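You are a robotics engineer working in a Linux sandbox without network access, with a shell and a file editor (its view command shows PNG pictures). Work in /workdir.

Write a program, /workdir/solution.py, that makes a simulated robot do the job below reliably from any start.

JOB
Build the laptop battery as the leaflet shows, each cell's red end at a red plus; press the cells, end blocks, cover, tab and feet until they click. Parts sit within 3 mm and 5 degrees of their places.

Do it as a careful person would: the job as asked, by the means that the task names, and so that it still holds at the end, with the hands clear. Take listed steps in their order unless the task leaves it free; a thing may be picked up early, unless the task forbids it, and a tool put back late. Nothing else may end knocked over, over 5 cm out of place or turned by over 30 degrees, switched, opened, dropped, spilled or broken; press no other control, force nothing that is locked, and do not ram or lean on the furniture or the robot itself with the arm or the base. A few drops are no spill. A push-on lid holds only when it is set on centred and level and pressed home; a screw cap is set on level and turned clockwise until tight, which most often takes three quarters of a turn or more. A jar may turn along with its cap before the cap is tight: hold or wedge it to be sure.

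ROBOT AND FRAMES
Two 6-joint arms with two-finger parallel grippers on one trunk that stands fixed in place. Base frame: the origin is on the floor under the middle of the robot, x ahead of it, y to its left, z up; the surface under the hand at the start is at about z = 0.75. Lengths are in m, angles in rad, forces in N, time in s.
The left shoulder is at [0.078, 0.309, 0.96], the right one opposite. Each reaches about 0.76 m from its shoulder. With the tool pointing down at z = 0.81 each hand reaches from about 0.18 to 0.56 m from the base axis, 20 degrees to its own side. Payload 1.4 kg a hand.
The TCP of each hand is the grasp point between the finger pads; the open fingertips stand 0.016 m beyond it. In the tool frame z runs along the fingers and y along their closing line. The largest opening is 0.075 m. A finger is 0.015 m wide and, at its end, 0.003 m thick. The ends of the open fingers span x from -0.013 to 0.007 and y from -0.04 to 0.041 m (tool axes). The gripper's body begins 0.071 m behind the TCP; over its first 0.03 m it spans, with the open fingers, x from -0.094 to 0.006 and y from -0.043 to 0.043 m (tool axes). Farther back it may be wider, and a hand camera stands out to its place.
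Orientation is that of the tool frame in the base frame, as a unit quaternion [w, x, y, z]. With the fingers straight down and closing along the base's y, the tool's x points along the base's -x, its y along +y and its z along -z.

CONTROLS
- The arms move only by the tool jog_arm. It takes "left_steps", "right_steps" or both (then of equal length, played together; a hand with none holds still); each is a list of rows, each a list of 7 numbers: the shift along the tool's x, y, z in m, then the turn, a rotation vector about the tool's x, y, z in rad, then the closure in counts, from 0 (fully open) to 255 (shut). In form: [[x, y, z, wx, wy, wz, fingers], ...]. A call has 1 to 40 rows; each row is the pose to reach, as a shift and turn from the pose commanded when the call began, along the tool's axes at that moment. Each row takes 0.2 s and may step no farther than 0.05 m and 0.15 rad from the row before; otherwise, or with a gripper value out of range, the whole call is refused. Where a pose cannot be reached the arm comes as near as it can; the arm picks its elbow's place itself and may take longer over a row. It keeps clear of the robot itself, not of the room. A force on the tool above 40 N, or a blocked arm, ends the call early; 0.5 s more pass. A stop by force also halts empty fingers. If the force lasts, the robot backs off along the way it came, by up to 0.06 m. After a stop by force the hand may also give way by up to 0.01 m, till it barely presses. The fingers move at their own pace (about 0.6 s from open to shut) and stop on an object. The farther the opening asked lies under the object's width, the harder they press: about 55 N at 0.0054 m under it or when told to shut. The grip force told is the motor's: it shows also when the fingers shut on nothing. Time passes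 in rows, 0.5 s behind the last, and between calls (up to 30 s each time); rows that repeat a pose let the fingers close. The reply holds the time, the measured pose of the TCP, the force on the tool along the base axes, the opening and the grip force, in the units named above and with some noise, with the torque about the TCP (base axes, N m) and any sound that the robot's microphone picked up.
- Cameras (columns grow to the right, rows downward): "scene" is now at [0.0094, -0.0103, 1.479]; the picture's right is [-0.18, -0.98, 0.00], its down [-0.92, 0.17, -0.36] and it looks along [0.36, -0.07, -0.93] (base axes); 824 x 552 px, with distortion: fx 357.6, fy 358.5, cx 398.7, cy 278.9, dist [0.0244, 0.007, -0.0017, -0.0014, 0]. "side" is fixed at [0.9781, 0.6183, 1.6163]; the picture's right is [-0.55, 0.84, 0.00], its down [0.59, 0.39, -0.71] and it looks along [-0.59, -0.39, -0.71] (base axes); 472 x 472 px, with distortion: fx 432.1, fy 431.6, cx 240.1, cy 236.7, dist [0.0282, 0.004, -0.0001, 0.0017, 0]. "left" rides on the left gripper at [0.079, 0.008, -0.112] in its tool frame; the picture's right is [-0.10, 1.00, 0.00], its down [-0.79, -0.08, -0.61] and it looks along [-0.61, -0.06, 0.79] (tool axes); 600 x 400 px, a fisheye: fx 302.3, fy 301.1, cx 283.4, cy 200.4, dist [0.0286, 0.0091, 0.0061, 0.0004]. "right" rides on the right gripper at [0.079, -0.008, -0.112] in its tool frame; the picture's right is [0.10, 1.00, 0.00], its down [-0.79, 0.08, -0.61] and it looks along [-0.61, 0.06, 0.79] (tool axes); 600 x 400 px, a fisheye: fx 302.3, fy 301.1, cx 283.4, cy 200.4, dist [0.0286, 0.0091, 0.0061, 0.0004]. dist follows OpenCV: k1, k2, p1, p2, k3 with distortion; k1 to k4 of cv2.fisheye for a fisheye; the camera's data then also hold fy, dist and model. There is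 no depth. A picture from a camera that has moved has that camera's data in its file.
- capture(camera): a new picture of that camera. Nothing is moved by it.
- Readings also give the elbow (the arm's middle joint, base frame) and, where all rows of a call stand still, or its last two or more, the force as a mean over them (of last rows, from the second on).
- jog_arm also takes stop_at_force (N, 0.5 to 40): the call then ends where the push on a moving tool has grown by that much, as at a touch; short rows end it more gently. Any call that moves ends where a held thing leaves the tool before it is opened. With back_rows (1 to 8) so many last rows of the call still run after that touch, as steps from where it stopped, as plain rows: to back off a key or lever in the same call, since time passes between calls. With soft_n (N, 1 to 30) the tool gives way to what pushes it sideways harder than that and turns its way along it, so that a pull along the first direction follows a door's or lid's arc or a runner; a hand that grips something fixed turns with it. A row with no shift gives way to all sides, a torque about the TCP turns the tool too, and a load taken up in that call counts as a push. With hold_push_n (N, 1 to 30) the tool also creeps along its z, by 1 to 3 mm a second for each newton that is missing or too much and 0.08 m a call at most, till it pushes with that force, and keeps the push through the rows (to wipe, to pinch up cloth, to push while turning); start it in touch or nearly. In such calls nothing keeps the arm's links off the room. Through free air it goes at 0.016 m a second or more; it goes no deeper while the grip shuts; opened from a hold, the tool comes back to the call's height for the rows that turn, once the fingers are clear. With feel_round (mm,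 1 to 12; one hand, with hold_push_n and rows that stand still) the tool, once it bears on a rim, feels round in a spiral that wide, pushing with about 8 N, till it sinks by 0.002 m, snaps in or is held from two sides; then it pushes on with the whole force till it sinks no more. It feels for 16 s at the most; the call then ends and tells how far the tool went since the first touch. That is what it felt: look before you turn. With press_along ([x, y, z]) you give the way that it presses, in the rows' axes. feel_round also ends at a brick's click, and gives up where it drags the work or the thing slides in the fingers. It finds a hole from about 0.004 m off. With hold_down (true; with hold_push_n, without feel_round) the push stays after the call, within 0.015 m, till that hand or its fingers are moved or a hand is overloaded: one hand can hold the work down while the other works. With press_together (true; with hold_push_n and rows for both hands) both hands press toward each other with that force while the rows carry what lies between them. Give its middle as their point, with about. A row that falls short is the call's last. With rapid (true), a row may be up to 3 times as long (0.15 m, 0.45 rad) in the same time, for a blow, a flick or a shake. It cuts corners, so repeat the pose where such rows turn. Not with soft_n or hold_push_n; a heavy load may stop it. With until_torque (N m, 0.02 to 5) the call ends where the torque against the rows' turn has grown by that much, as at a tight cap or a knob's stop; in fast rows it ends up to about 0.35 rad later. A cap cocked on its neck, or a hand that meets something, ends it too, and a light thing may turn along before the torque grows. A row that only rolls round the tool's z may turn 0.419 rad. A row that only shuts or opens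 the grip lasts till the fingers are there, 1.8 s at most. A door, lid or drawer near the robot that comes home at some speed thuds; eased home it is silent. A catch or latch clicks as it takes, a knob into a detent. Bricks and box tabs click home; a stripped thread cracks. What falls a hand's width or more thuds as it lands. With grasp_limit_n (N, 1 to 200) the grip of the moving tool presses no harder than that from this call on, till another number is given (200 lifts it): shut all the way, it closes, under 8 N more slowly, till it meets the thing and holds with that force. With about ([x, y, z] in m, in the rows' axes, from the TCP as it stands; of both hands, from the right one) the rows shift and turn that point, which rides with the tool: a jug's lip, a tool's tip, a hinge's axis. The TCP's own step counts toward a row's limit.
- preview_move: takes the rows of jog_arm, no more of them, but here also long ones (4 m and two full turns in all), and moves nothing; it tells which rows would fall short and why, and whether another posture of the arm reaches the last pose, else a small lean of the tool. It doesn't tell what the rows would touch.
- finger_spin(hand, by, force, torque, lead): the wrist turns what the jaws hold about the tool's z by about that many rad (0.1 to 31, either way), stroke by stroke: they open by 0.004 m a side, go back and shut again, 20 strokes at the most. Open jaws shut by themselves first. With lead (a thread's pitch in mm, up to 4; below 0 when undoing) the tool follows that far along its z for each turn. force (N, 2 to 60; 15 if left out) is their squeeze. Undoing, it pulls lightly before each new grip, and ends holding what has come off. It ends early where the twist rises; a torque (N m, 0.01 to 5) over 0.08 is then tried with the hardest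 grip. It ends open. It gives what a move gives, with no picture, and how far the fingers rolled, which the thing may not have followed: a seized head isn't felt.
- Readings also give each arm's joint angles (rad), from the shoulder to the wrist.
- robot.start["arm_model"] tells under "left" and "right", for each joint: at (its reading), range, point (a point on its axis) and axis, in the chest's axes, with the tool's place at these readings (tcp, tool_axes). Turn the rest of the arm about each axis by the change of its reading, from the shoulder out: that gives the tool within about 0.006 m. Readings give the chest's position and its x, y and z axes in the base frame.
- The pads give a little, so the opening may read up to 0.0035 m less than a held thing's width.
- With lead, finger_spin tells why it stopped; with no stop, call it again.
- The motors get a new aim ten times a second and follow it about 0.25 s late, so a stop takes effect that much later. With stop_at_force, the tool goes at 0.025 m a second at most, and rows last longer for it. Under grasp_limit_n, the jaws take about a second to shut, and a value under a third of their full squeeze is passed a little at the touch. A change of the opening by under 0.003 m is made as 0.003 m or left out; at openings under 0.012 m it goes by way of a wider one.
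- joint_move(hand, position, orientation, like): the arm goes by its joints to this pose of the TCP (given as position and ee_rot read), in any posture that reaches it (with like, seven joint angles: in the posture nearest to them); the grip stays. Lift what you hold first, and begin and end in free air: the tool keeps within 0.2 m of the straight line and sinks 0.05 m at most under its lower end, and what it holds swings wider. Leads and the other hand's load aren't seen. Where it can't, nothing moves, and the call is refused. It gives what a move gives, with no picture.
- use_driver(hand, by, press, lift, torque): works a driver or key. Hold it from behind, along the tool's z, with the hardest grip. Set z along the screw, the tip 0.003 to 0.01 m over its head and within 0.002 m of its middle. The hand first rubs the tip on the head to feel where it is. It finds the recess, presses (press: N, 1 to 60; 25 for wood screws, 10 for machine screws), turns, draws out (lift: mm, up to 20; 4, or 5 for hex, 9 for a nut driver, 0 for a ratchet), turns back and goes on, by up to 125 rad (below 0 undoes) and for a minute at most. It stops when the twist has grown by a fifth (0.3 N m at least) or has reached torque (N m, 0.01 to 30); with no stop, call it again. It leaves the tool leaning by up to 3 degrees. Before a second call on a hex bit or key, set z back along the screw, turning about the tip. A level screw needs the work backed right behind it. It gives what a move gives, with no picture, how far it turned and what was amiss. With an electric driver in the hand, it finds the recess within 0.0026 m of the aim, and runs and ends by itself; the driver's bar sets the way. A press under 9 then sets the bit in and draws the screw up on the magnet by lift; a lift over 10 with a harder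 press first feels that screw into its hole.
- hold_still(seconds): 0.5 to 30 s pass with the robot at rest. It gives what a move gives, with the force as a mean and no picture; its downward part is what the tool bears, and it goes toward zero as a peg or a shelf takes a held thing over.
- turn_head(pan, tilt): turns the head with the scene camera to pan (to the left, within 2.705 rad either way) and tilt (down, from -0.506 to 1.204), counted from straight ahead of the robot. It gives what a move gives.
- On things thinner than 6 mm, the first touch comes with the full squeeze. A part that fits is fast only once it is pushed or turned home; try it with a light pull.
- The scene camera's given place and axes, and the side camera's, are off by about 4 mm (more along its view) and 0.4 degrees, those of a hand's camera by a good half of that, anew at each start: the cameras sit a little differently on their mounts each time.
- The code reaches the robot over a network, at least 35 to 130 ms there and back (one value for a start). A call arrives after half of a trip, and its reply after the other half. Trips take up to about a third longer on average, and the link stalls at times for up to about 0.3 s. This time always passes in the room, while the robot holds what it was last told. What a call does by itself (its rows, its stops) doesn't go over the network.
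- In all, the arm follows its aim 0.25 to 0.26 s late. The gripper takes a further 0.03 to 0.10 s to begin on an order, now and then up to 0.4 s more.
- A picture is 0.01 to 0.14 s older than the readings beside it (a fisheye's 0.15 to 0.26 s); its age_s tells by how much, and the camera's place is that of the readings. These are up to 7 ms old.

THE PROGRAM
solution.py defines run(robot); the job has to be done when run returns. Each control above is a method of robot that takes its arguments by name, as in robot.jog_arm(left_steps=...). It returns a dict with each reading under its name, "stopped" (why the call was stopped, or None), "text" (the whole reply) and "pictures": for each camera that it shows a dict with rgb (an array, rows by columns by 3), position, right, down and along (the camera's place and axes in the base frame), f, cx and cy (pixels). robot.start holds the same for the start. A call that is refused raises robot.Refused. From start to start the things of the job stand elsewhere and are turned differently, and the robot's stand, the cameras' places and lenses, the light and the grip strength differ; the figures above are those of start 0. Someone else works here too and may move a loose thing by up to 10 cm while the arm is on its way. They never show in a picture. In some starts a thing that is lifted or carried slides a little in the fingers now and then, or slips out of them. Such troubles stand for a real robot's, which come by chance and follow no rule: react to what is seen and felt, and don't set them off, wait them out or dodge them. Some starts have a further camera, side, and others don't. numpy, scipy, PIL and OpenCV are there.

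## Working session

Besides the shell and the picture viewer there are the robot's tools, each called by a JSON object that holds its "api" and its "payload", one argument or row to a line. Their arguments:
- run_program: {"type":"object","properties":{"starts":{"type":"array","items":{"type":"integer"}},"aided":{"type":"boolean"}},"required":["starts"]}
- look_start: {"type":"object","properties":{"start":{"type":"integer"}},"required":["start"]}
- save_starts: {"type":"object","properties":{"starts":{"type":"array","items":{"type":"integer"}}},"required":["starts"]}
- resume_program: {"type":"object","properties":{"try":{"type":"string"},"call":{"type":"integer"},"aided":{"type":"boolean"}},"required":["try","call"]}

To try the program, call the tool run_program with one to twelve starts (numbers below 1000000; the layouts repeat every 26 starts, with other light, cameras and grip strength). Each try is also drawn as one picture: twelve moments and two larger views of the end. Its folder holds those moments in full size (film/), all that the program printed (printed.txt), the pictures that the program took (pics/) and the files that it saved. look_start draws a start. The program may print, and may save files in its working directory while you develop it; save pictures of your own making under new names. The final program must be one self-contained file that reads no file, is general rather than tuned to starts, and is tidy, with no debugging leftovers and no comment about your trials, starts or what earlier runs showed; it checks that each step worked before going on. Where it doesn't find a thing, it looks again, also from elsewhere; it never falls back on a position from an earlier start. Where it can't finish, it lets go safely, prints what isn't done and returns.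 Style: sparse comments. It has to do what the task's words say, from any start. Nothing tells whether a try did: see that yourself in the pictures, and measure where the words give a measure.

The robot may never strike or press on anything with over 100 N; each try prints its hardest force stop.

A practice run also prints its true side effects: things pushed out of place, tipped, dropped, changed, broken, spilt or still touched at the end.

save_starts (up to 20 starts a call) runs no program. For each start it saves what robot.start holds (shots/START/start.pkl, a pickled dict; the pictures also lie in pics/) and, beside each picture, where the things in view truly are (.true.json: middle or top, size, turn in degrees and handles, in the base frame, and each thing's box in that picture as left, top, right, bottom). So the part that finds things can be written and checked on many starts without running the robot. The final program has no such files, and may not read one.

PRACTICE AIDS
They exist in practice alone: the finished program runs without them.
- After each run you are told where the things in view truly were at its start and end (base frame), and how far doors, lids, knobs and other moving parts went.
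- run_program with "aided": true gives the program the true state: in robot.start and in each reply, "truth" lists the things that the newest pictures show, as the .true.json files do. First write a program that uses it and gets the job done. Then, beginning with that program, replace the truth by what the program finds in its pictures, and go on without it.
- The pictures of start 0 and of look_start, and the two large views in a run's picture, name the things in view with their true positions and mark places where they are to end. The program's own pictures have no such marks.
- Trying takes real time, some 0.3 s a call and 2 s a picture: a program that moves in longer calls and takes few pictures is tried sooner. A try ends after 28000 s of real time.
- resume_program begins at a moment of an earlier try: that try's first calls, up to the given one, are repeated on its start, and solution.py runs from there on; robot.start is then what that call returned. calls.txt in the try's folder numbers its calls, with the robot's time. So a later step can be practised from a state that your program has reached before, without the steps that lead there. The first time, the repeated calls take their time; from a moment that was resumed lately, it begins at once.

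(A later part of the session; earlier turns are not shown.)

```bash
cd /workdir && ls && wc -l src/*.py
```

```text
dev
pics
runs
shots
solution.py
src
start0
tmp
   68 src/10_math.py
   53 src/20_kin.py
   86 src/30_solid.py
  137 src/40_world.py
  172 src/50_vision.py
  178 src/55_find.py
  246 src/60_arm.py
  214 src/70_plan.py
 1154 total
```

```bash
cd /workdir && cat src/10_math.py src/20_kin.py src/30_solid.py
```

```text
"""Builds the laptop battery of the leaflet with two arms.

Lengths are in mm. The work frame has its origin on the mat under the middle of the
shell: x runs along the shell toward the blue block, y away from the robot, z up.
"""
import copy
import itertools

import cv2
import numpy as np
from scipy import ndimage
from scipy.spatial import ConvexHull
from scipy.spatial.transform import Rotation

DEG = np.pi / 180
EX, EY, EZ = np.eye(3)


# ---------------------------------------------------------------- poses

def pose(shift=(0, 0, 0), turn=None):
    """A 4x4 pose from a shift and a rotation vector or matrix."""
    T = np.eye(4)
    T[:3, 3] = shift
    if turn is not None:
        T[:3, :3] = turn if np.ndim(turn) == 2 else cv2.Rodrigues(np.array(turn, float))[0]
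    return T


def turned(axis, angle):
    return pose(turn=np.asarray(axis) * angle)


def raised(T, height):
    return pose((0, 0, height)) @ T


def inv(T):
    return np.linalg.inv(T)


def apply(T, points):
    return np.asarray(points, float) @ T[:3, :3].T + T[:3, 3]


def unit(v):
    return v / np.maximum(np.linalg.norm(v, axis=-1, keepdims=True), 1e-9)


def norm(v):
    return np.linalg.norm(v, axis=-1)


def nudged(T, step):
    """T shifted and turned about its own origin, both along the outer axes."""
    return pose(T[:3, 3] + step[:3], pose(turn=step[3:])[:3, :3] @ T[:3, :3])


def offset(A, B):
    """The step for which nudged(B, step) is A."""
    return np.r_[A[:3, 3] - B[:3, 3], Rotation.from_matrix(A[:3, :3] @ B[:3, :3].T).as_rotvec()]


def spread(shift, turn_deg):
    """The covariance of a step with these standard deviations."""
    return np.diag(np.r_[np.ones(3) * shift, np.ones(3) * turn_deg * DEG] ** 2)


# ---------------------------------------------------------------- kinematics

UPPER_ARM, FOREARM, FOREARM_BEND, WRIST_LINK = 264.0, np.hypot(60, 245), np.arctan2(60, 245), 74.0
WRIST_TO_TCP = np.array([44.0, 0, 166.2])
JOINT_LOW = np.array([-2.5, -1.535, 0.30, -1.535, -1.535, -2.059])
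JOINT_HIGH = np.array([2.5, 2.059, 3.054, 1.535, 1.535, 2.059])


class Chain:
    """One arm's kinematics in the base frame; the left arm's joints are mirrored onto the right's."""

    def __init__(self, side):
        self.sign = 1 if side == "right" else -1
        self.root = np.array([60.0, -300.0 * self.sign, 960.0])

    def joints(self, reading):
        a, s = reading, self.sign
        return np.array([s * a[0], a[1], a[3], a[4], s * (a[5] - np.pi / 2), s * a[6]])

    def frames(self, q):
        links = (self.root, (20, 0, 0), (0, 0, UPPER_ARM), (-60, 0, 245), (0, 0, WRIST_LINK), (0, 0, 0))
        T, points, axes = np.eye(4), [], []
        for link, axis, angle in zip(links, (EZ, EY, EY, EY, EX, EZ), q):
            T = T @ pose(link, axis * angle)
            points.append(T[:3, 3])
            axes.append(T[:3, :3] @ axis)
        return T @ pose(WRIST_TO_TCP), np.array(points), np.array(axes)

    def forward(self, q):
        return self.frames(q)[0]

    def jacobian(self, q):
        T, points, axes = self.frames(q)
        return np.vstack([np.cross(axes, T[:3, 3] - points).T, axes.T])

    def inverse(self, T):
        """Joint angles for one pose or a stack of them; NaN where the arm is too short."""
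        R = T[..., :3, :3]
        wrist = T[..., :3, 3] - R @ WRIST_TO_TCP - self.root
        q1 = np.arctan2(wrist[..., 1], wrist[..., 0])
        c, s = np.cos(q1)[..., None], np.sin(q1)[..., None]
        ahead, aside = c * R[..., 0, :] + s * R[..., 1, :], c * R[..., 1, :] - s * R[..., 0, :]
        pitch = np.arctan2(ahead[..., 2], R[..., 2, 2]) % (2 * np.pi)
        out = np.hypot(wrist[..., 0], wrist[..., 1]) - 20 - WRIST_LINK * np.sin(pitch)
        up = wrist[..., 2] - WRIST_LINK * np.cos(pitch)
        cosine = (out ** 2 + up ** 2 - UPPER_ARM ** 2 - FOREARM ** 2) / (2 * UPPER_ARM * FOREARM)
        bend = np.arccos(np.where(np.abs(cosine) <= 1, cosine, np.nan))
        q2 = np.arctan2(out, up) - np.arctan2(FOREARM * np.sin(bend), UPPER_ARM + FOREARM * np.cos(bend))
        q3 = bend + FOREARM_BEND
        q5 = -np.arcsin(np.clip(aside[..., 2], -1, 1))
        return np.stack([q1, q2, q3, pitch - q2 - q3, q5, np.arctan2(aside[..., 0], aside[..., 1])], -1)


# ---------------------------------------------------------------- solids

class Solid:
    """A coloured convex body, used both to predict pictures and to keep clear of things."""

    def __init__(self, corners, colour):
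        self.corners, self.colour = np.array(corners, float), colour
        hull = ConvexHull(self.corners)
        _, first, face = np.unique(hull.equations.round(4) + 0.0, axis=0, return_index=True, return_inverse=True)
        self.normals, self.offsets = hull.equations[first, :3], hull.equations[first, 3]
        self.edges = np.array([[*np.delete(simplex, k), face[i], face[j]]
                               for i, simplex in enumerate(hull.simplices)
                               for k, j in enumerate(hull.neighbors[i]) if face[i] < face[j]])
        self.sharp = np.sum(self.normals[self.edges[:, 2]] * self.normals[self.edges[:, 3]], 1) < 0.5
        self.middle = self.corners.mean(0)
        self.radius = norm(self.corners - self.middle).max()

    def moved(self, T):
        new = copy.copy(self)
        new.corners, new.middle = apply(T, self.corners), apply(T, self.middle)
        new.normals = self.normals @ T[:3, :3].T
        new.offsets = self.offsets - new.normals @ T[:3, 3]
        return new

    def distance(self, points):
        return (self.normals @ points.T + self.offsets[:, None]).max(0)

    def edges_from(self, eye):
        front = (self.normals @ eye + self.offsets > 0)[self.edges[:, 2:]]
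        return self.corners[self.edges[(front[:, 0] != front[:, 1]) | (front[:, 0] & self.sharp), :2]]


def box(x, y, z, colour=None):
    return Solid(list(itertools.product(x, y, z)), colour)


def both(half, middle=0.0):
    return middle - half, middle + half


def rounded_box(x, y, z, cut, colour):
    ring = [*itertools.product(both(x), both(y - cut)), *itertools.product(both(x - cut), both(y))]
    return Solid([(*p, h) for p in ring for h in z], colour)


def rod(x, radius, colour):
    angles = np.arange(24) * np.pi / 12
    return Solid([(end, radius * np.cos(a), radius * np.sin(a)) for end in x for a in angles], colour)


def moved(solids, T):
    return [solid.moved(T) for solid in solids]


def shade(normals):
    return 0.5 + 0.5 * np.maximum(normals[..., 2:], -0.2)


def cast(solids, eye, rays):
    """Depth, shaded colour (NaN where unknown) and index of the first solid on each ray."""
    depth, colour, index = np.full(len(rays), np.inf), np.full((len(rays), 3), np.nan), np.full(len(rays), -1)
    for i, solid in enumerate(solids):
        toward = solid.middle - eye
        near = np.flatnonzero(toward @ toward - (rays @ toward) ** 2 < solid.radius ** 2)
        if not len(near):
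            continue
        slope = solid.normals @ rays[near].T + 1e-12
        reach = -(solid.normals @ eye + solid.offsets)[:, None] / slope
        entries = np.where(slope < 0, reach, -np.inf)
        enter = entries.max(0)
        hit = (enter > 0) & (enter < np.where(slope > 0, reach, np.inf).min(0)) & (enter < depth[near])
        depth[near[hit]], index[near[hit]] = enter[hit], i
        light = shade(solid.normals[entries[:, hit].argmax(0)])
        colour[near[hit]] = np.nan if solid.colour is None else light * solid.colour
    return depth, colour, index


def clearance(points, solids, enough=30.0):
    """The least distance of the points from the solids, negative inside, at most `enough`."""
    low, high = points.min(0), points.max(0)
    for solid in solids:
        if np.all(solid.corners.min(0) < high + max(enough, 0)) and np.all(solid.corners.max(0) > low - max(enough, 0)):
            enough = min(enough, solid.distance(points).min())
    return enough
```

```bash
cd /workdir && cat src/40_world.py
```

```text
# ---------------------------------------------------------------- the bench and the kit

MAT, BROWN, WOOD, PINK = (98, 128, 154), (90, 65, 35), (150, 135, 100), (175, 145, 150)
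DARK, SLATE, GREY, METAL, CREAM = (42, 42, 42), (70, 70, 73), (156, 155, 158), (150, 145, 135), (228, 222, 212)
RED, MAROON, ORANGE, YELLOW = (195, 60, 52), (156, 68, 66), (224, 113, 66), (232, 198, 70)
GREEN, BLUE, GOLD = (88, 168, 96), (70, 110, 180), (135, 130, 140)
TABLE, FLOOR = -10.0, 3.0
MAT_X, MAT_Y, TABLE_RIGHT, TABLE_FRONT = (-320.0, 320.0), (-145.0, 65.0), 417.6, -184.7
BAYS = [(x, y) for y in (17.3, -17.3) for x in (-69.0, 0.0, 69.0)]
RAILS = list(itertools.product((-182.3, -278.45), (-97.8, -39.9, 18)))
COVER_HEIGHT, COVER_RAISE = 13.15, 10.8
CLIPS = [(-82.3, 0.0, 8.8, 13.75), (82.3, 0.0, 8.8, 13.75), (0.0, 13.1, 13.8, 7.7)]
SIDES = list(itertools.product((1, -1), repeat=2))


def decal(x, y, z, colour):
    return box(x, y, (z, z + 0.1), colour)


def bench_solids():
    on_mat = pose((0, np.mean(MAT_Y), 0))
    solids = [box((-900, TABLE_RIGHT), (TABLE_FRONT, 600), (-40, TABLE), WOOD)]
    solids += [rounded_box(320, 105, z, 1.5, colour).moved(on_mat) for z, colour in (((TABLE, -0.5), BROWN), ((-0.5, 0), MAT))]
    for s, t in SIDES:
        solids += [box((s * 135.7, s * 141), (t * 13.9, t * 36.2), (0, 5.9), CREAM),
                   box((s * 118.7, s * 135.7), (t * 31, t * 36.2), (0, 5.9), CREAM)]
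    for (x, y), s in itertools.product(RAILS, (-8.1, 8.1)):
        solids.append(box(both(22, x), both(1.85, y + s), (0, 2.45), PINK))
    return solids


LEAFLET = Solid([(-350, -24, TABLE), (-418, 175, TABLE), (-800, -185, TABLE), (-860, 30, TABLE),
                 (-400, 110, 260), (-425, 175, 260), (-840, -40, 260), (-860, 30, 260)], None)
LAPTOPS = [box((-410, -48), (93, 600), (TABLE, 22)), box((-60, 335), (98, 600), (TABLE, 18)), box((10, 140), (190, 600), (0, 90))]
PAPER = box((-70, TABLE_RIGHT), (77, 600), (-20, TABLE + 0.2))
CLUTTER = LAPTOPS + [LEAFLET, PAPER]
PLATFORM = box((-75, 156), both(410), (860, 895))


def shell_solids():
    solids = [box(both(134.2), both(29.5), (0, FLOOR), SLATE)]
    for s in (1, -1):
        solids += [box(both(134.2), (s * 26.8, s * 29.5), (FLOOR, 10.5), SLATE),
                   box((s * 130.7, s * 134.2), both(26.8), (FLOOR, 10.5), SLATE),
                   box((s * 125.9, s * 130.8), both(26.5), (FLOOR, 14), SLATE),
                   box(both(103.5), (s * 5.1, s * 7.75), (FLOOR, 10.9), SLATE),
                   box(both(1.45, s * 103.5), both(7.9), (FLOOR, 10.9), SLATE),
                   box((-124.1, -106.5), (s * 15.5, s * 18.2), (FLOOR, 9.5), SLATE),
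                   box((106.5, 124.1), (s * 18.5, s * 21.2), (FLOOR, 9.5), SLATE)]
        solids += [box(both(1.45, x), (s * 7.9, s * 23.4), (FLOOR, 13), METAL) for x in (-103.5, -34.5, 34.5, 103.5)]
    solids += [box(both(1.55, x), both(5.1), (FLOOR, 10.9), SLATE) for x in (-92.15, 32.1, 50.85, 85.15)]
    for x, y in BAYS:
        solids += [decal(both(5.1, x + 24), both(1.3, y), FLOOR, RED), decal(both(1.3, x + 24), both(5.1, y), FLOOR, RED),
                   decal(both(5.1, x - 24), both(1.3, y), FLOOR, CREAM)]
    return solids


def cover_solids():
    top = COVER_HEIGHT / 2
    solids = [box(x, both(29.5), both(top), SLATE) for x in ((-134.3, -120.3), (-111.2, 107.95), (123.6, 134.3))]
    solids.append(decal(both(55.4), (-25.2, -2.75), top, CREAM))
    for s in (1, -1):
        solids += [box((-120.3, -111.2), (s * 10.65, s * 29.5), both(top), SLATE),
                   box((107.95, 123.6), (s * 14.8, s * 29.5), both(top), SLATE)]
    for (s, t), (x, y, a, b) in itertools.product(SIDES, CLIPS):
        solids += [box((x + s * a, x + s * (a + 1.6)), (y + t * (b - 3.75), y + t * (b + 1.6)), (top, top + 1.9), (75, 75, 82)),
                   box((x + s * (a - 3.75), x + s * a), (y + t * b, y + t * (b + 1.6)), (top, top + 1.9), (75, 75, 82))]
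    return solids


def cuboid(size, colour=None):
    return box(*(both(side / 2) for side in size), colour)


class Kind:
    """What one sort of part looks like, in a frame at its middle that is the work frame's once it is seated."""

    def __init__(self, name, size, colour, marks=(), solids=None):
        self.name, self.size, self.colour = name, np.array(size, float), np.array(colour, float)
        self.hull = rod(both(size[0] / 2), size[1] / 2, colour) if name == "cell" else cuboid(size, colour)
        self.solids = (solids or [self.hull]) + list(marks)
        self.sample_skin(400)

    def sample_skin(self, count):
        """Spreads points over the surface, each with its normal, colour and area."""
        sides = np.vstack([np.eye(3), -np.eye(3)])
        areas = np.tile(self.size.prod() / self.size, 2)
        outward = np.repeat(sides, np.round(count * areas / areas.sum()).astype(int), 0)
        scatter = np.outer(np.arange(len(outward)), (0.8191725, 0.6710436, 0.5497005)) % 1 - 0.5
        starts = np.where(outward == 0, scatter * self.size, outward * (self.size / 2 + 2))
        hits = [cast(self.solids, start, -side[None]) for start, side in zip(starts, outward)]
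        depth, index = np.array([hit[0][0] for hit in hits]), np.array([hit[2][0] for hit in hits])
        starts, outward, depth, index = (values[index >= 0] for values in (starts, outward, depth, index))
        self.points = starts - depth[:, None] * outward
        self.normals = self.hull.normals[np.argmax(self.points @ self.hull.normals.T + self.hull.offsets, 1)]
        self.colours = np.array([self.solids[i].colour for i in index], np.float32)
        self.areas = areas.sum() / count / np.abs(self.normals).sum(1)


CELL = Kind("cell", (65, 18, 18), GREEN, solids=[rod((-32.5, 22.5), 9, GREEN), rod((22.5, 32.5), 9, RED)])
GAUGE = Kind("gauge", (20, 30, 15), CREAM, [decal(both(3), both(1.5, y), 7.5, GREEN) for y in (-7.5, -2.5, 2.5, 7.5)])
BLOCK = Kind("block", (20, 36, 15), BLUE, [decal(both(6), both(1, 4 * k), 7.5, GOLD) for k in range(-3, 4)])
BOARD = Kind("board", (120, 9, 18), MAROON, [chip for x in (-45, -15, 15, 45) for chip in (
    decal(both(7, x), both(2.5), 9, SLATE), box(both(8, x), both(4.6), both(4), SLATE))])
CUTOUT = Kind("cutout", (30, 9, 18), YELLOW, [box(both(4), both(4.6), (-3, 9.1), METAL)])
COVER = Kind("cover", (268.6, 59, COVER_HEIGHT), SLATE, solids=cover_solids())
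FOOT = Kind("foot", (16, 26, 11), GREY)
TAB = Kind("tab", (26, 14, 10), ORANGE)

FINGER_TIP = 15.8
FINGER_RINGS = [[(5.8, 0.1, 15.5), (5.8, 2.75, 15.5), (-6.2, 0.1, 16.1), (-6.2, 2.75, 16.1)],
                [(5.8, 0.1, -10.7), (5.8, 7.35, -10.7), (-26.8, 0.45, -10.7), (-26.8, 7.35, -10.7)],
                [(5.8, 4.0, -53.0), (5.8, 24.8, -53.0), (-59.1, 1.3, -53.0), (-59.1, 24.8, -53.0)]]
FINGERS = {s: [Solid(np.array(a + b) * (1, s, 1), DARK) for a, b in zip(FINGER_RINGS, FINGER_RINGS[1:])] for s in (1, -1)}


def finger_solids(width):
    return [solid.moved(pose((0, s * width / 2, 0))) for s in (1, -1) for solid in FINGERS[s]]


def hand_solids(width):
    """Fingers, gripper body, motor, and camera."""
    return finger_solids(width) + [box((-94, 7), both(max(45, width / 2 + 26)), (-100, -68)),
                                   box((-76, -12), both(32), (-200, -100)), box((58, 104), both(27), (-142, -98))]


class Body:
    """Something rigid on the bench: its pose T and the covariance of that pose."""

    def __init__(self, model, T, cov):
        self.model, self.T, self.cov = model, T, cov

    @property
    def solids(self):
        return moved(self.model, self.T)
```

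```bash
cd /workdir && cat src/50_vision.py src/55_find.py
```

```text
# ---------------------------------------------------------------- vision

TONE_AXES = np.array([[1 / 3, 1 / 3, 1 / 3], [1.3, 0, -1.3], [-0.75, 1.5, -0.75]], np.float32)


def tone(rgb):
    """Log brightness, warmth and greenness: their differences do not depend on the light."""
    return np.log(rgb + 10) @ TONE_AXES.T


def told_pose(picture):
    axes = np.column_stack([picture["right"], picture["down"], picture["along"]])
    return pose(np.array(picture["position"]) * 1000, Rotation.from_matrix(axes).as_matrix())


class View:
    """A picture, its lens and the camera's pose T."""

    def __init__(self, picture, T):
        self.rgb, self.T = np.asarray(picture["rgb"], np.float32), T
        self.focal = np.array([picture["f"], picture.get("fy", picture["f"])])
        self.centre = np.array([picture["cx"], picture["cy"]])
        self.lens = np.array(picture.get("dist", np.zeros(5)))
        self.fisheye = picture.get("model") == "fisheye"
        self.hidden = np.zeros(self.rgb.shape[:2], np.uint8)

    @property
    def eye(self):
        return self.T[:3, 3]

    def project(self, points):
        x, y, z = np.moveaxis((points - self.eye) @ self.T[:3, :3], -1, 0)
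        k = self.lens
        if self.fisheye:
            r = np.maximum(np.hypot(x, y), 1e-9)
            angle = np.arctan2(r, z)
            scale = angle * np.polyval([*k[::-1], 1], angle ** 2) / r
            return np.stack([x * scale, y * scale], -1) * self.focal + self.centre
        x, y = np.clip([x, y] / np.maximum(z, 1e-6), -3, 3)
        r2 = x * x + y * y
        scale = np.polyval([k[4], k[1], k[0], 1], r2) + 2 * (k[2] * y + k[3] * x)
        return np.stack([x * scale + k[3] * r2, y * scale + k[2] * r2], -1) * self.focal + self.centre

    def hide(self, solids, margin):
        """Marks the pixels that the solids cover."""
        self.hidden[:] = 0
        for solid in solids:
            ends = solid.corners[solid.edges[:, :2]]
            pixels = self.project(np.linspace(ends[:, 0], ends[:, 1], 5).reshape(-1, 3))
            cv2.fillConvexPoly(self.hidden, cv2.convexHull(np.clip(pixels, -3000, 3000).round().astype(np.int32)), 1)
        self.hidden = cv2.dilate(self.hidden, np.ones((2 * margin + 1,) * 2, np.uint8))

    def sample(self, pixels):
        """Colours at a 2-d array of pixels, and which of them are in clear view."""
        pixels = pixels.astype(np.float32)
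        rgb = cv2.remap(self.rgb, pixels, None, cv2.INTER_LINEAR, borderMode=cv2.BORDER_REPLICATE)
        return rgb, cv2.remap(self.hidden, pixels, None, cv2.INTER_NEAREST, borderValue=1) == 0


class Outline:
    """Points on the visible edges of some solids, and the picture's profile across each."""

    def __init__(self, view, solids, others, pivot, cov, spacing):
        ends = np.concatenate([solid.edges_from(view.eye) for solid in solids])
        along = ends[:, 1] - ends[:, 0]
        nearest = np.clip(np.sum((view.eye - ends[:, 0]) * along, 1) / norm(along) ** 2, 0, 1)
        distance = norm(ends[:, 0] + nearest[:, None] * along - view.eye)
        count = np.round(norm(along) * view.focal[0] / distance / spacing + 0.2).astype(int)
        edge = np.repeat(np.arange(len(ends)), count)
        share = (np.arange(len(edge)) - (np.cumsum(count) - count)[edge] + 0.5) / count[edge]
        points, along = ends[edge, 0] + share[:, None] * along[edge], unit(along[edge])
        pixels = view.project(points)
        tangent = unit(view.project(points + 0.1 * along) - pixels)
        cells = np.c_[pixels // (0.8 * spacing), np.abs(tangent[:, 0]) > 0.7]
        keep = np.unique(cells, axis=0, return_index=True)[1]
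        keep = keep[np.all((pixels[keep] > 3) & (pixels[keep] < np.array(view.hidden.shape[::-1]) - 4), 1)]
        keep = keep[view.hidden[pixels[keep, 1].astype(int), pixels[keep, 0].astype(int)] == 0]

        sight = points[keep] - view.eye
        across = unit(np.cross(sight, along[keep]))
        aside = across * norm(sight)[:, None] * 1.2 / view.focal[0]
        depth, colour, _ = cast(solids + others, view.eye, unit(np.vstack([sight, sight - aside, sight + aside])))
        depth, colour = depth.reshape(3, -1), tone(colour).reshape(3, -1, 3)
        step = colour[2] - colour[1]
        good = (depth[0] > norm(sight) - 0.7) & (depth.min(0) > norm(sight) - 12) & ~(norm(step) < 0.25)
        keep, across, self.step = keep[good], across[good], step[good]
        self.points, self.pixels, tangent = points[keep], pixels[keep], tangent[keep]
        self.count = len(keep)
        if not self.count:
            return
        normal = tangent[:, ::-1] * (-1, 1)
        gain = np.sum((view.project(self.points + 0.1 * across) - self.pixels) * normal, 1) / 0.1
        self.normal = normal * np.sign(gain)[:, None]
        self.jacobian = np.abs(gain)[:, None] * np.c_[across, np.cross(self.points - pivot, across)]
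        sigma = np.sqrt(np.sum(self.jacobian @ cov * self.jacobian, 1))
        self.range = int(np.clip(3 * np.median(sigma), 3, 70)) + 4
        self.read_profiles(view, tangent)

    def read_profiles(self, view, tangent):
        self.offsets = np.arange(-self.range, self.range + 1)
        lines = self.pixels[:, None] + self.offsets[:, None] * self.normal[:, None]
        samples = [view.sample(lines + shift * tangent[:, None]) for shift in (-1, 0, 1)]
        rgb = np.mean([s[0] for s in samples], 0)
        clear = ndimage.minimum_filter1d(samples[1][1], 5, axis=1)
        change = ndimage.correlate1d(tone(rgb), [-0.5, -0.5, 0, 0.5, 0.5], axis=1)
        size = norm(change) + 1e-6
        known = np.isfinite(self.step[:, :1])
        agree = np.where(known, np.maximum(np.sum(change * unit(self.step)[:, None], 2), 0) / size, 0.8)
        scale = np.where(known, 0.06 + 0.3 * norm(self.step)[:, None], 0.4)
        self.response = np.tanh(size * agree / scale) * agree ** 2 * clear
        self.slope = norm(ndimage.correlate1d(rgb, [-0.25, -0.75, 0, 0.75, 0.25], axis=1))

    def search(self, mean, cov):
        """The step, within the prior, that lays the most edge points on fitting edges."""
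        rng, root = np.random.default_rng(0), np.linalg.cholesky(cov)
        rows = rng.permutation(self.count)[:350]
        centre, shape = np.zeros(6), np.eye(6) * 1.2
        for _ in range(7):
            trials = centre + rng.standard_normal((700, 6)) @ shape.T
            shifts = (mean + trials @ root.T) @ self.jacobian[rows].T
            width = max(np.median(shifts.std(0)) / 3, 0.7)
            wide = ndimage.maximum_filter1d(self.response[rows], 2 * int(width / 1.5) + 1, axis=1)
            wide = np.pad(ndimage.gaussian_filter1d(wide, width, axis=1), ((0, 0), (1, 1)))
            columns = np.clip(np.round(shifts).astype(int) + self.range + 1, 0, 2 * self.range + 2)
            score = wide[np.arange(len(rows)), columns].mean(1) - 0.002 * np.sum(trials ** 2, 1)
            best = trials[np.argsort(-score)[:35]]
            centre, shape = best[:12].mean(0), np.linalg.cholesky(1.2 * np.cov(best.T) + 1e-6 * np.eye(6))
        return mean + root @ centre

    def nearest_edges(self, expected, slack):
        """For each profile the place and strength of the best edge near the expected place."""
        before, here, after = self.slope[:, :-2], self.slope[:, 1:-1], self.slope[:, 2:]
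        places = self.offsets[1:-1] + np.clip(0.5 * (after - before) / (2 * here - before - after + 1e-6), -0.5, 0.5)
        strength = self.response[:, 1:-1] * ((here > before) & (here >= after))
        pick = np.arange(self.count), np.argmax(strength / (1 + ((places - expected[:, None]) / slack) ** 2), 1)
        return places[pick], strength[pick]

    def refine(self, mean, cov, slack):
        """Robust least squares: the step, its covariance and the share of the edges found."""
        step, prior = np.zeros(6), np.linalg.inv(cov)
        for width in np.geomspace(slack, 0.9, 5):
            places, strength = self.nearest_edges(self.jacobian @ step, 1.5 * width)
            self.weight = strength / (1 + ((places - self.jacobian @ step) / width) ** 2) ** 2
            weighted = self.jacobian.T * self.weight / (0.5 + self.weight.sum() / 100)
            information = prior + weighted @ self.jacobian
            step = np.linalg.solve(information, prior @ mean + weighted @ places)
        found = strength * np.exp(-0.5 * (places - self.jacobian @ step) ** 2)
        return step, np.linalg.inv(information), found.mean()


class Fit:
    """A pose, its covariance, and how well and at how many points the picture bears it out."""

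    def __init__(self, T, cov, score=0.0, count=0):
        self.T, self.cov, self.score, self.count = T, cov, score, count


def align(view, model, prior, cov, others=(), spacing=3.0, search=True):
    """Moves the model from its prior pose until its edges lie on those of the picture."""
    fit = Fit(prior, cov)
    for slack in ((None, 4.0, 1.5) if search else (3.0, 1.5)):
        outline = Outline(view, moved(model, fit.T), list(others), fit.T[:3, 3], cov * (slack is None), spacing)
        if outline.count < 8:
            return Fit(prior, cov)
        if slack is None:
            fit = Fit(nudged(fit.T, outline.search(np.zeros(6), cov)), cov)
        else:
            step, after, score = outline.refine(offset(prior, fit.T), cov, slack)
            fit = Fit(nudged(fit.T, step), after, score, outline.count)
    return fit


# ---------------------------------------------------------------- finding the parts

FLIPS = np.array([np.diag(signs) for signs in ((1, 1, 1), (-1, -1, 1), (1, -1, -1), (-1, 1, -1))], float)
OUTWARD = np.array([-EX, EX, -EY, EY])
MAT_EDGES = np.abs([*MAT_X, *MAT_Y])
GLARE, EDGE_WORTH = 50.0, 4.0


def find_mat(view):
    """The work frame in the base frame, roughly, from the mat's blue rectangle."""
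    grid = np.stack([*np.meshgrid(np.arange(-750, 750, 5), np.arange(-450, 450, 5)), np.zeros((180, 300))], -1)
    found = []
    for yaw in np.arange(-135, -44, 2) * DEG:
        frame = pose((500, 0, 760), EZ * yaw)
        rgb, seen = view.sample(view.project(apply(frame, grid)))
        blue = np.clip((rgb[..., 2] - rgb[..., 0]) / (rgb.mean(2) + 40), 0, 0.25) * seen
        inner, outer = (cv2.boxFilter(blue, -1, size, normalize=False) for size in ((129, 43), (141, 55)))
        score = 2 * inner - outer
        found.append((score.max(), frame @ pose(grid.reshape(-1, 3)[score.argmax()] - EY * np.mean(MAT_Y))))
    return max(found, key=lambda item: item[0])[1]


def mismatch(tones, expected, light_slack, fading=0.0):
    """How unlike the expected tones are; gloss and blur may fade a colour by the given share."""
    miss, hue = (tones - expected) * np.float32([1 / light_slack, 10, 18]), expected * np.float32([0, 10, 18]) * fading
    strength = np.sum(hue ** 2, -1)
    colour_miss = np.sum(miss[..., 1:] ** 2, -1) - np.sum(miss * hue, -1) ** 2 / (1 + 1.07 * strength)
    return np.log1p((miss[..., 0] ** 2 + colour_miss / (1 + 0.07 * strength)) / 2)


def creases(rgb):
    """The structure tensor (xx, xy, yy), scaled to about one on the crest of each clear edge."""
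    gx, gy = (cv2.Sobel(rgb, -1, *order, scale=1 / 8) for order in ((1, 0), (0, 1)))
    tensor = np.stack([np.mean(product, 2) for product in (gx * gx, 2 * gx * gy, gy * gy)], -1)
    crest = cv2.dilate(tensor[..., 0] + tensor[..., 2], np.ones((5, 5), np.uint8))
    return tensor / (crest + (0.5 + 0.02 * rgb.mean(2)) ** 2)[..., None]


def on_bench(points):
    """Whether a part can lie there: on the table and not among the laptops or under the leaflet."""
    flat = points.reshape(-1, 3) * (1, 1, 0)
    free = np.min([solid.distance(flat) for solid in CLUTTER], 0) > 3
    return (free & (flat[:, 0] < TABLE_RIGHT) & (flat[:, 1] > TABLE_FRONT) & (flat[:, 1] < 185)).reshape(points.shape[:-1])


def resting(size, R, xy, tipped):
    """Poses of a box, turned by R and put down at xy: on the mat, on the table, or tipped over the mat's edge."""
    half = np.abs(R) @ size / 2
    beyond = xy @ OUTWARD[:, :2].T - MAT_EDGES
    out, beyond = OUTWARD[beyond.argmax(1)], beyond.max(1)
    reach = np.sum(np.abs(out) * half, 1)
    angle = np.arcsin(-TABLE / np.maximum(beyond + reach, -TABLE))
    stable = (beyond + half[:, 2] * np.tan(angle) > -1) & (half[:, 2] * np.tan(angle) < reach + 1) & (beyond < reach)
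    tipped = stable & (tipped | ((beyond > 1) & (beyond < reach - 2)))
    tip = Rotation.from_rotvec(np.cross(EZ, out) * (angle * tipped)[:, None])
    arm = beyond[:, None] * out + half * EZ
    T = np.tile(np.eye(4), (len(R), 1, 1))
    T[:, :3, :3] = tip.as_matrix() @ R
    T[:, :3, 3] = np.c_[xy, TABLE * (~tipped & (beyond > 1))] - beyond[:, None] * out + tip.apply(arm)
    return T


class Chart:
    """A picture laid out on the mat's plane, with how unlike the bare bench each millimetre of it looks."""
    GRID = np.stack([*np.meshgrid(np.arange(-440, 450), np.arange(-215, 215)), np.zeros((430, 890))], -1)
    ORIGIN = GRID[0, 0, :2]
    ON_MAT = np.all(GRID @ OUTWARD.T < MAT_EDGES, -1)
    BEHIND = GRID[:, 0, 1] > MAT_Y[1] - 2

    def __init__(self, view):
        self.view, self.eye, self.close = view, view.eye.copy(), view.eye[2] < 400
        rgb, self.seen = view.sample(view.project(self.GRID))
        sample = rgb[self.seen & self.ON_MAT & (rgb[..., 2] > 1.2 * rgb[..., 0])]
        if len(sample) > 300:
            rgb *= MAT / np.median(sample, 0)
        self.tones, self.creases = tone(rgb), creases(rgb)
        self.strange = np.minimum(*(mismatch(self.tones, tone(np.float32(colour)), 0.6) for colour in (MAT, WOOD)))
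        self.even_light(self.seen & (self.strange < 0.6))
        rows = self.tones[self.BEHIND]
        usual = ndimage.median_filter(rows[:, ::5], size=(1, 21, 1)).repeat(5, 1)
        usual = np.clip(usual, np.float32([0, -0.6, -0.03]), np.float32([9, 0.55, 0.16]))
        self.strange[self.BEHIND] = np.minimum(self.strange[self.BEHIND], mismatch(rows, usual, 0.25))
        self.strange, self.clear = np.minimum(self.strange, 2.3), self.seen

    def even_light(self, bare):
        excess = (self.tones[..., 0] - tone(np.float32(MAT))[0]) * bare
        self.tones[..., 0] -= cv2.blur(excess, (121, 121)) / (cv2.blur(np.float32(bare), (121, 121)) + 0.02)

    def pixels(self, points):
        sight = points - self.eye
        return self.eye[:2] - self.ORIGIN + sight[..., :2] * (self.eye[2] / np.maximum(-sight[..., 2:], 1))

    def leave_out(self, solids):
        clear = np.uint8(self.seen)
        for solid in solids:
            cv2.fillConvexPoly(clear, cv2.convexHull(np.int32(self.pixels(solid.corners).round())), 0)
        self.clear = cv2.erode(clear, np.ones((5, 5), np.uint8), borderValue=0) > 0

    def spots(self, kind):
        """The places with the most of the kind's colour."""
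        looks = tone(np.float32([0.8 * kind.colour, 0.9 * kind.colour + GLARE]))
        unlike = np.minimum(*(mismatch(self.tones[::2, ::2], look, 0.3, 0.3) for look in looks))
        gain = np.clip(self.strange[::2, ::2] - unlike, -0.1, 2) * self.clear[::2, ::2]
        gain = cv2.GaussianBlur(gain, (0, 0), np.sqrt(kind.size[0] * kind.size[1]) / 8)
        peaks = (gain > 0.05) & (gain == ndimage.maximum_filter(gain, 13))
        places = self.GRID[::2, ::2][peaks][np.argsort(-gain[peaks])]
        places += (self.eye - places) * 5 / self.eye[2]
        return list(places[on_bench(places)])

    def evidence(self, kind, poses):
        """For each pose, how much of the area that the part would cover looks like it, and that area."""
        R, shifts = poses[:, :3, :3].transpose(0, 2, 1), poses[:, None, :3, 3]
        normals, sight = kind.normals @ R, unit(self.eye - shifts)
        area = np.sum(normals * sight, -1) * kind.areas
        glare = GLARE * np.sum(normals * unit(sight - self.view.T[:3, 2]), -1, keepdims=True) ** 16
        trial, point = np.nonzero(area > 0)
        pixels = np.clip(self.pixels((kind.points @ R + shifts)[trial, point]).round(), 0, np.array(self.seen.shape[::-1]) - 1)
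        at = tuple(np.int32(pixels).T[::-1])
        expected = tone(np.float32(0.95 * kind.colours[point] * shade(normals[trial, point]) + glare[trial, point]))
        gain = np.clip(self.strange[at] - mismatch(self.tones[at], expected, 0.2, 0.3), -2, 2.5) / 2
        area = area[trial, point] * self.clear[at]
        score, area = np.bincount(trial, gain * area, len(poses)), np.bincount(trial, area, len(poses))
        return score + (self.edge_evidence(kind.hull, poses) if self.close and kind is not CELL else 0), area

    def edge_evidence(self, hull, poses):
        R, shifts = poses[:, :3, :3], poses[:, None, :3, 3]
        facing = ((self.eye - shifts) @ R)[:, 0] @ hull.normals.T + hull.offsets
        trial, edge = np.nonzero(facing[:, hull.edges[:, 2:]].max(2) > 0.08 * norm(self.eye - shifts))
        ends = self.pixels(hull.corners @ R.transpose(0, 2, 1) + shifts)[trial[:, None], hull.edges[edge, :2]]
        along = ends[:, 1] - ends[:, 0]
        pixels = np.float32(ends[:, :1] + np.linspace(0.07, 0.93, 8)[:, None] * along[:, None])
        x, y = unit(along).T
        response = np.sum(cv2.remap(self.creases, pixels, None, cv2.INTER_LINEAR) * np.c_[y * y, -x * y, x * x][:, None], 2)
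        clear = cv2.remap(np.uint8(self.seen), pixels, None, cv2.INTER_NEAREST)
        return np.bincount(trial, EDGE_WORTH * norm(along) * np.mean((response - 0.25) * clear, 1), len(poses))


def search_resting(kind, charts, place, face, tipped):
    """The best pose at rest near the place with that axis upright, by annealing."""
    rng, count = np.random.default_rng(0), 300
    lying = pose(turn=np.cross(np.eye(3)[face], EZ) * np.pi / 2)[:3, :3]
    scale = np.array([kind.size.max() / 6 + 2] * 2 + [0.6])
    state = np.c_[place[:2] + scale[:2] * rng.standard_normal((count, 2)), rng.uniform(0, 2 * np.pi, count)]
    for heat in np.geomspace(0.6, 0.02, 12):
        poses = resting(kind.size, Rotation.from_rotvec(state[:, 2:] * EZ).as_matrix() @ lying, state[:, :2], tipped)
        score, area = np.mean([chart.evidence(kind, poses) for chart in charts], 0)
        order = np.argsort(-score - 1e5 * on_bench(poses[:, :3, 3]))
        fresh = state[order[rng.integers(16, size=110)]] + heat * scale * rng.standard_normal((110, 3))
        fresh[:25, 2] += np.pi
        state = np.r_[state[order[:10]], fresh]
    return Fit(poses[order[0]], None, score[order[0]], area[order[0]] + 1)


def ways_to_lie(kind, charts, place):
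    faces = [2] if kind in (CELL, COVER) else [2, np.argmin(kind.size[:2])]
    at_edge = abs(np.max(place @ OUTWARD.T - MAT_EDGES)) < kind.size.max() / 2
    return [search_resting(kind, charts, place, face, tipped) for face in faces for tipped in {False, at_edge}]


def locate(kind, charts, place):
    return max(ways_to_lie(kind, charts, place), key=lambda fit: fit.score)


def find_parts(chart, wanted, known, doubted):
    """(kind, pose) of as many of the wanted kinds as show; of two claims on a place the stronger wins."""
    wanted, found = list(wanted), []
    for least in (0.45, 0.3, 0.15, 0.02):
        chart.leave_out(known + [kind.hull.moved(T) for kind, T in found])
        claims = [(kind, locate(kind, [chart], place)) for kind in dict.fromkeys(wanted)
                  for place in [p for p in chart.spots(kind) if not doubted(kind, p)][:wanted.count(kind) + 1 + (least < 0.2)]]
        for kind, fit in sorted(claims, key=lambda claim: -claim[1].score):
            taken = clearance(apply(fit.T, 0.6 * kind.points), [other.hull.moved(T) for other, T in found]) < 0
            if kind in wanted and not taken and fit.score > least * max(fit.count, kind.areas.sum() / 5):
                wanted.remove(kind)
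                found.append((kind, fit.T))
    return found
```

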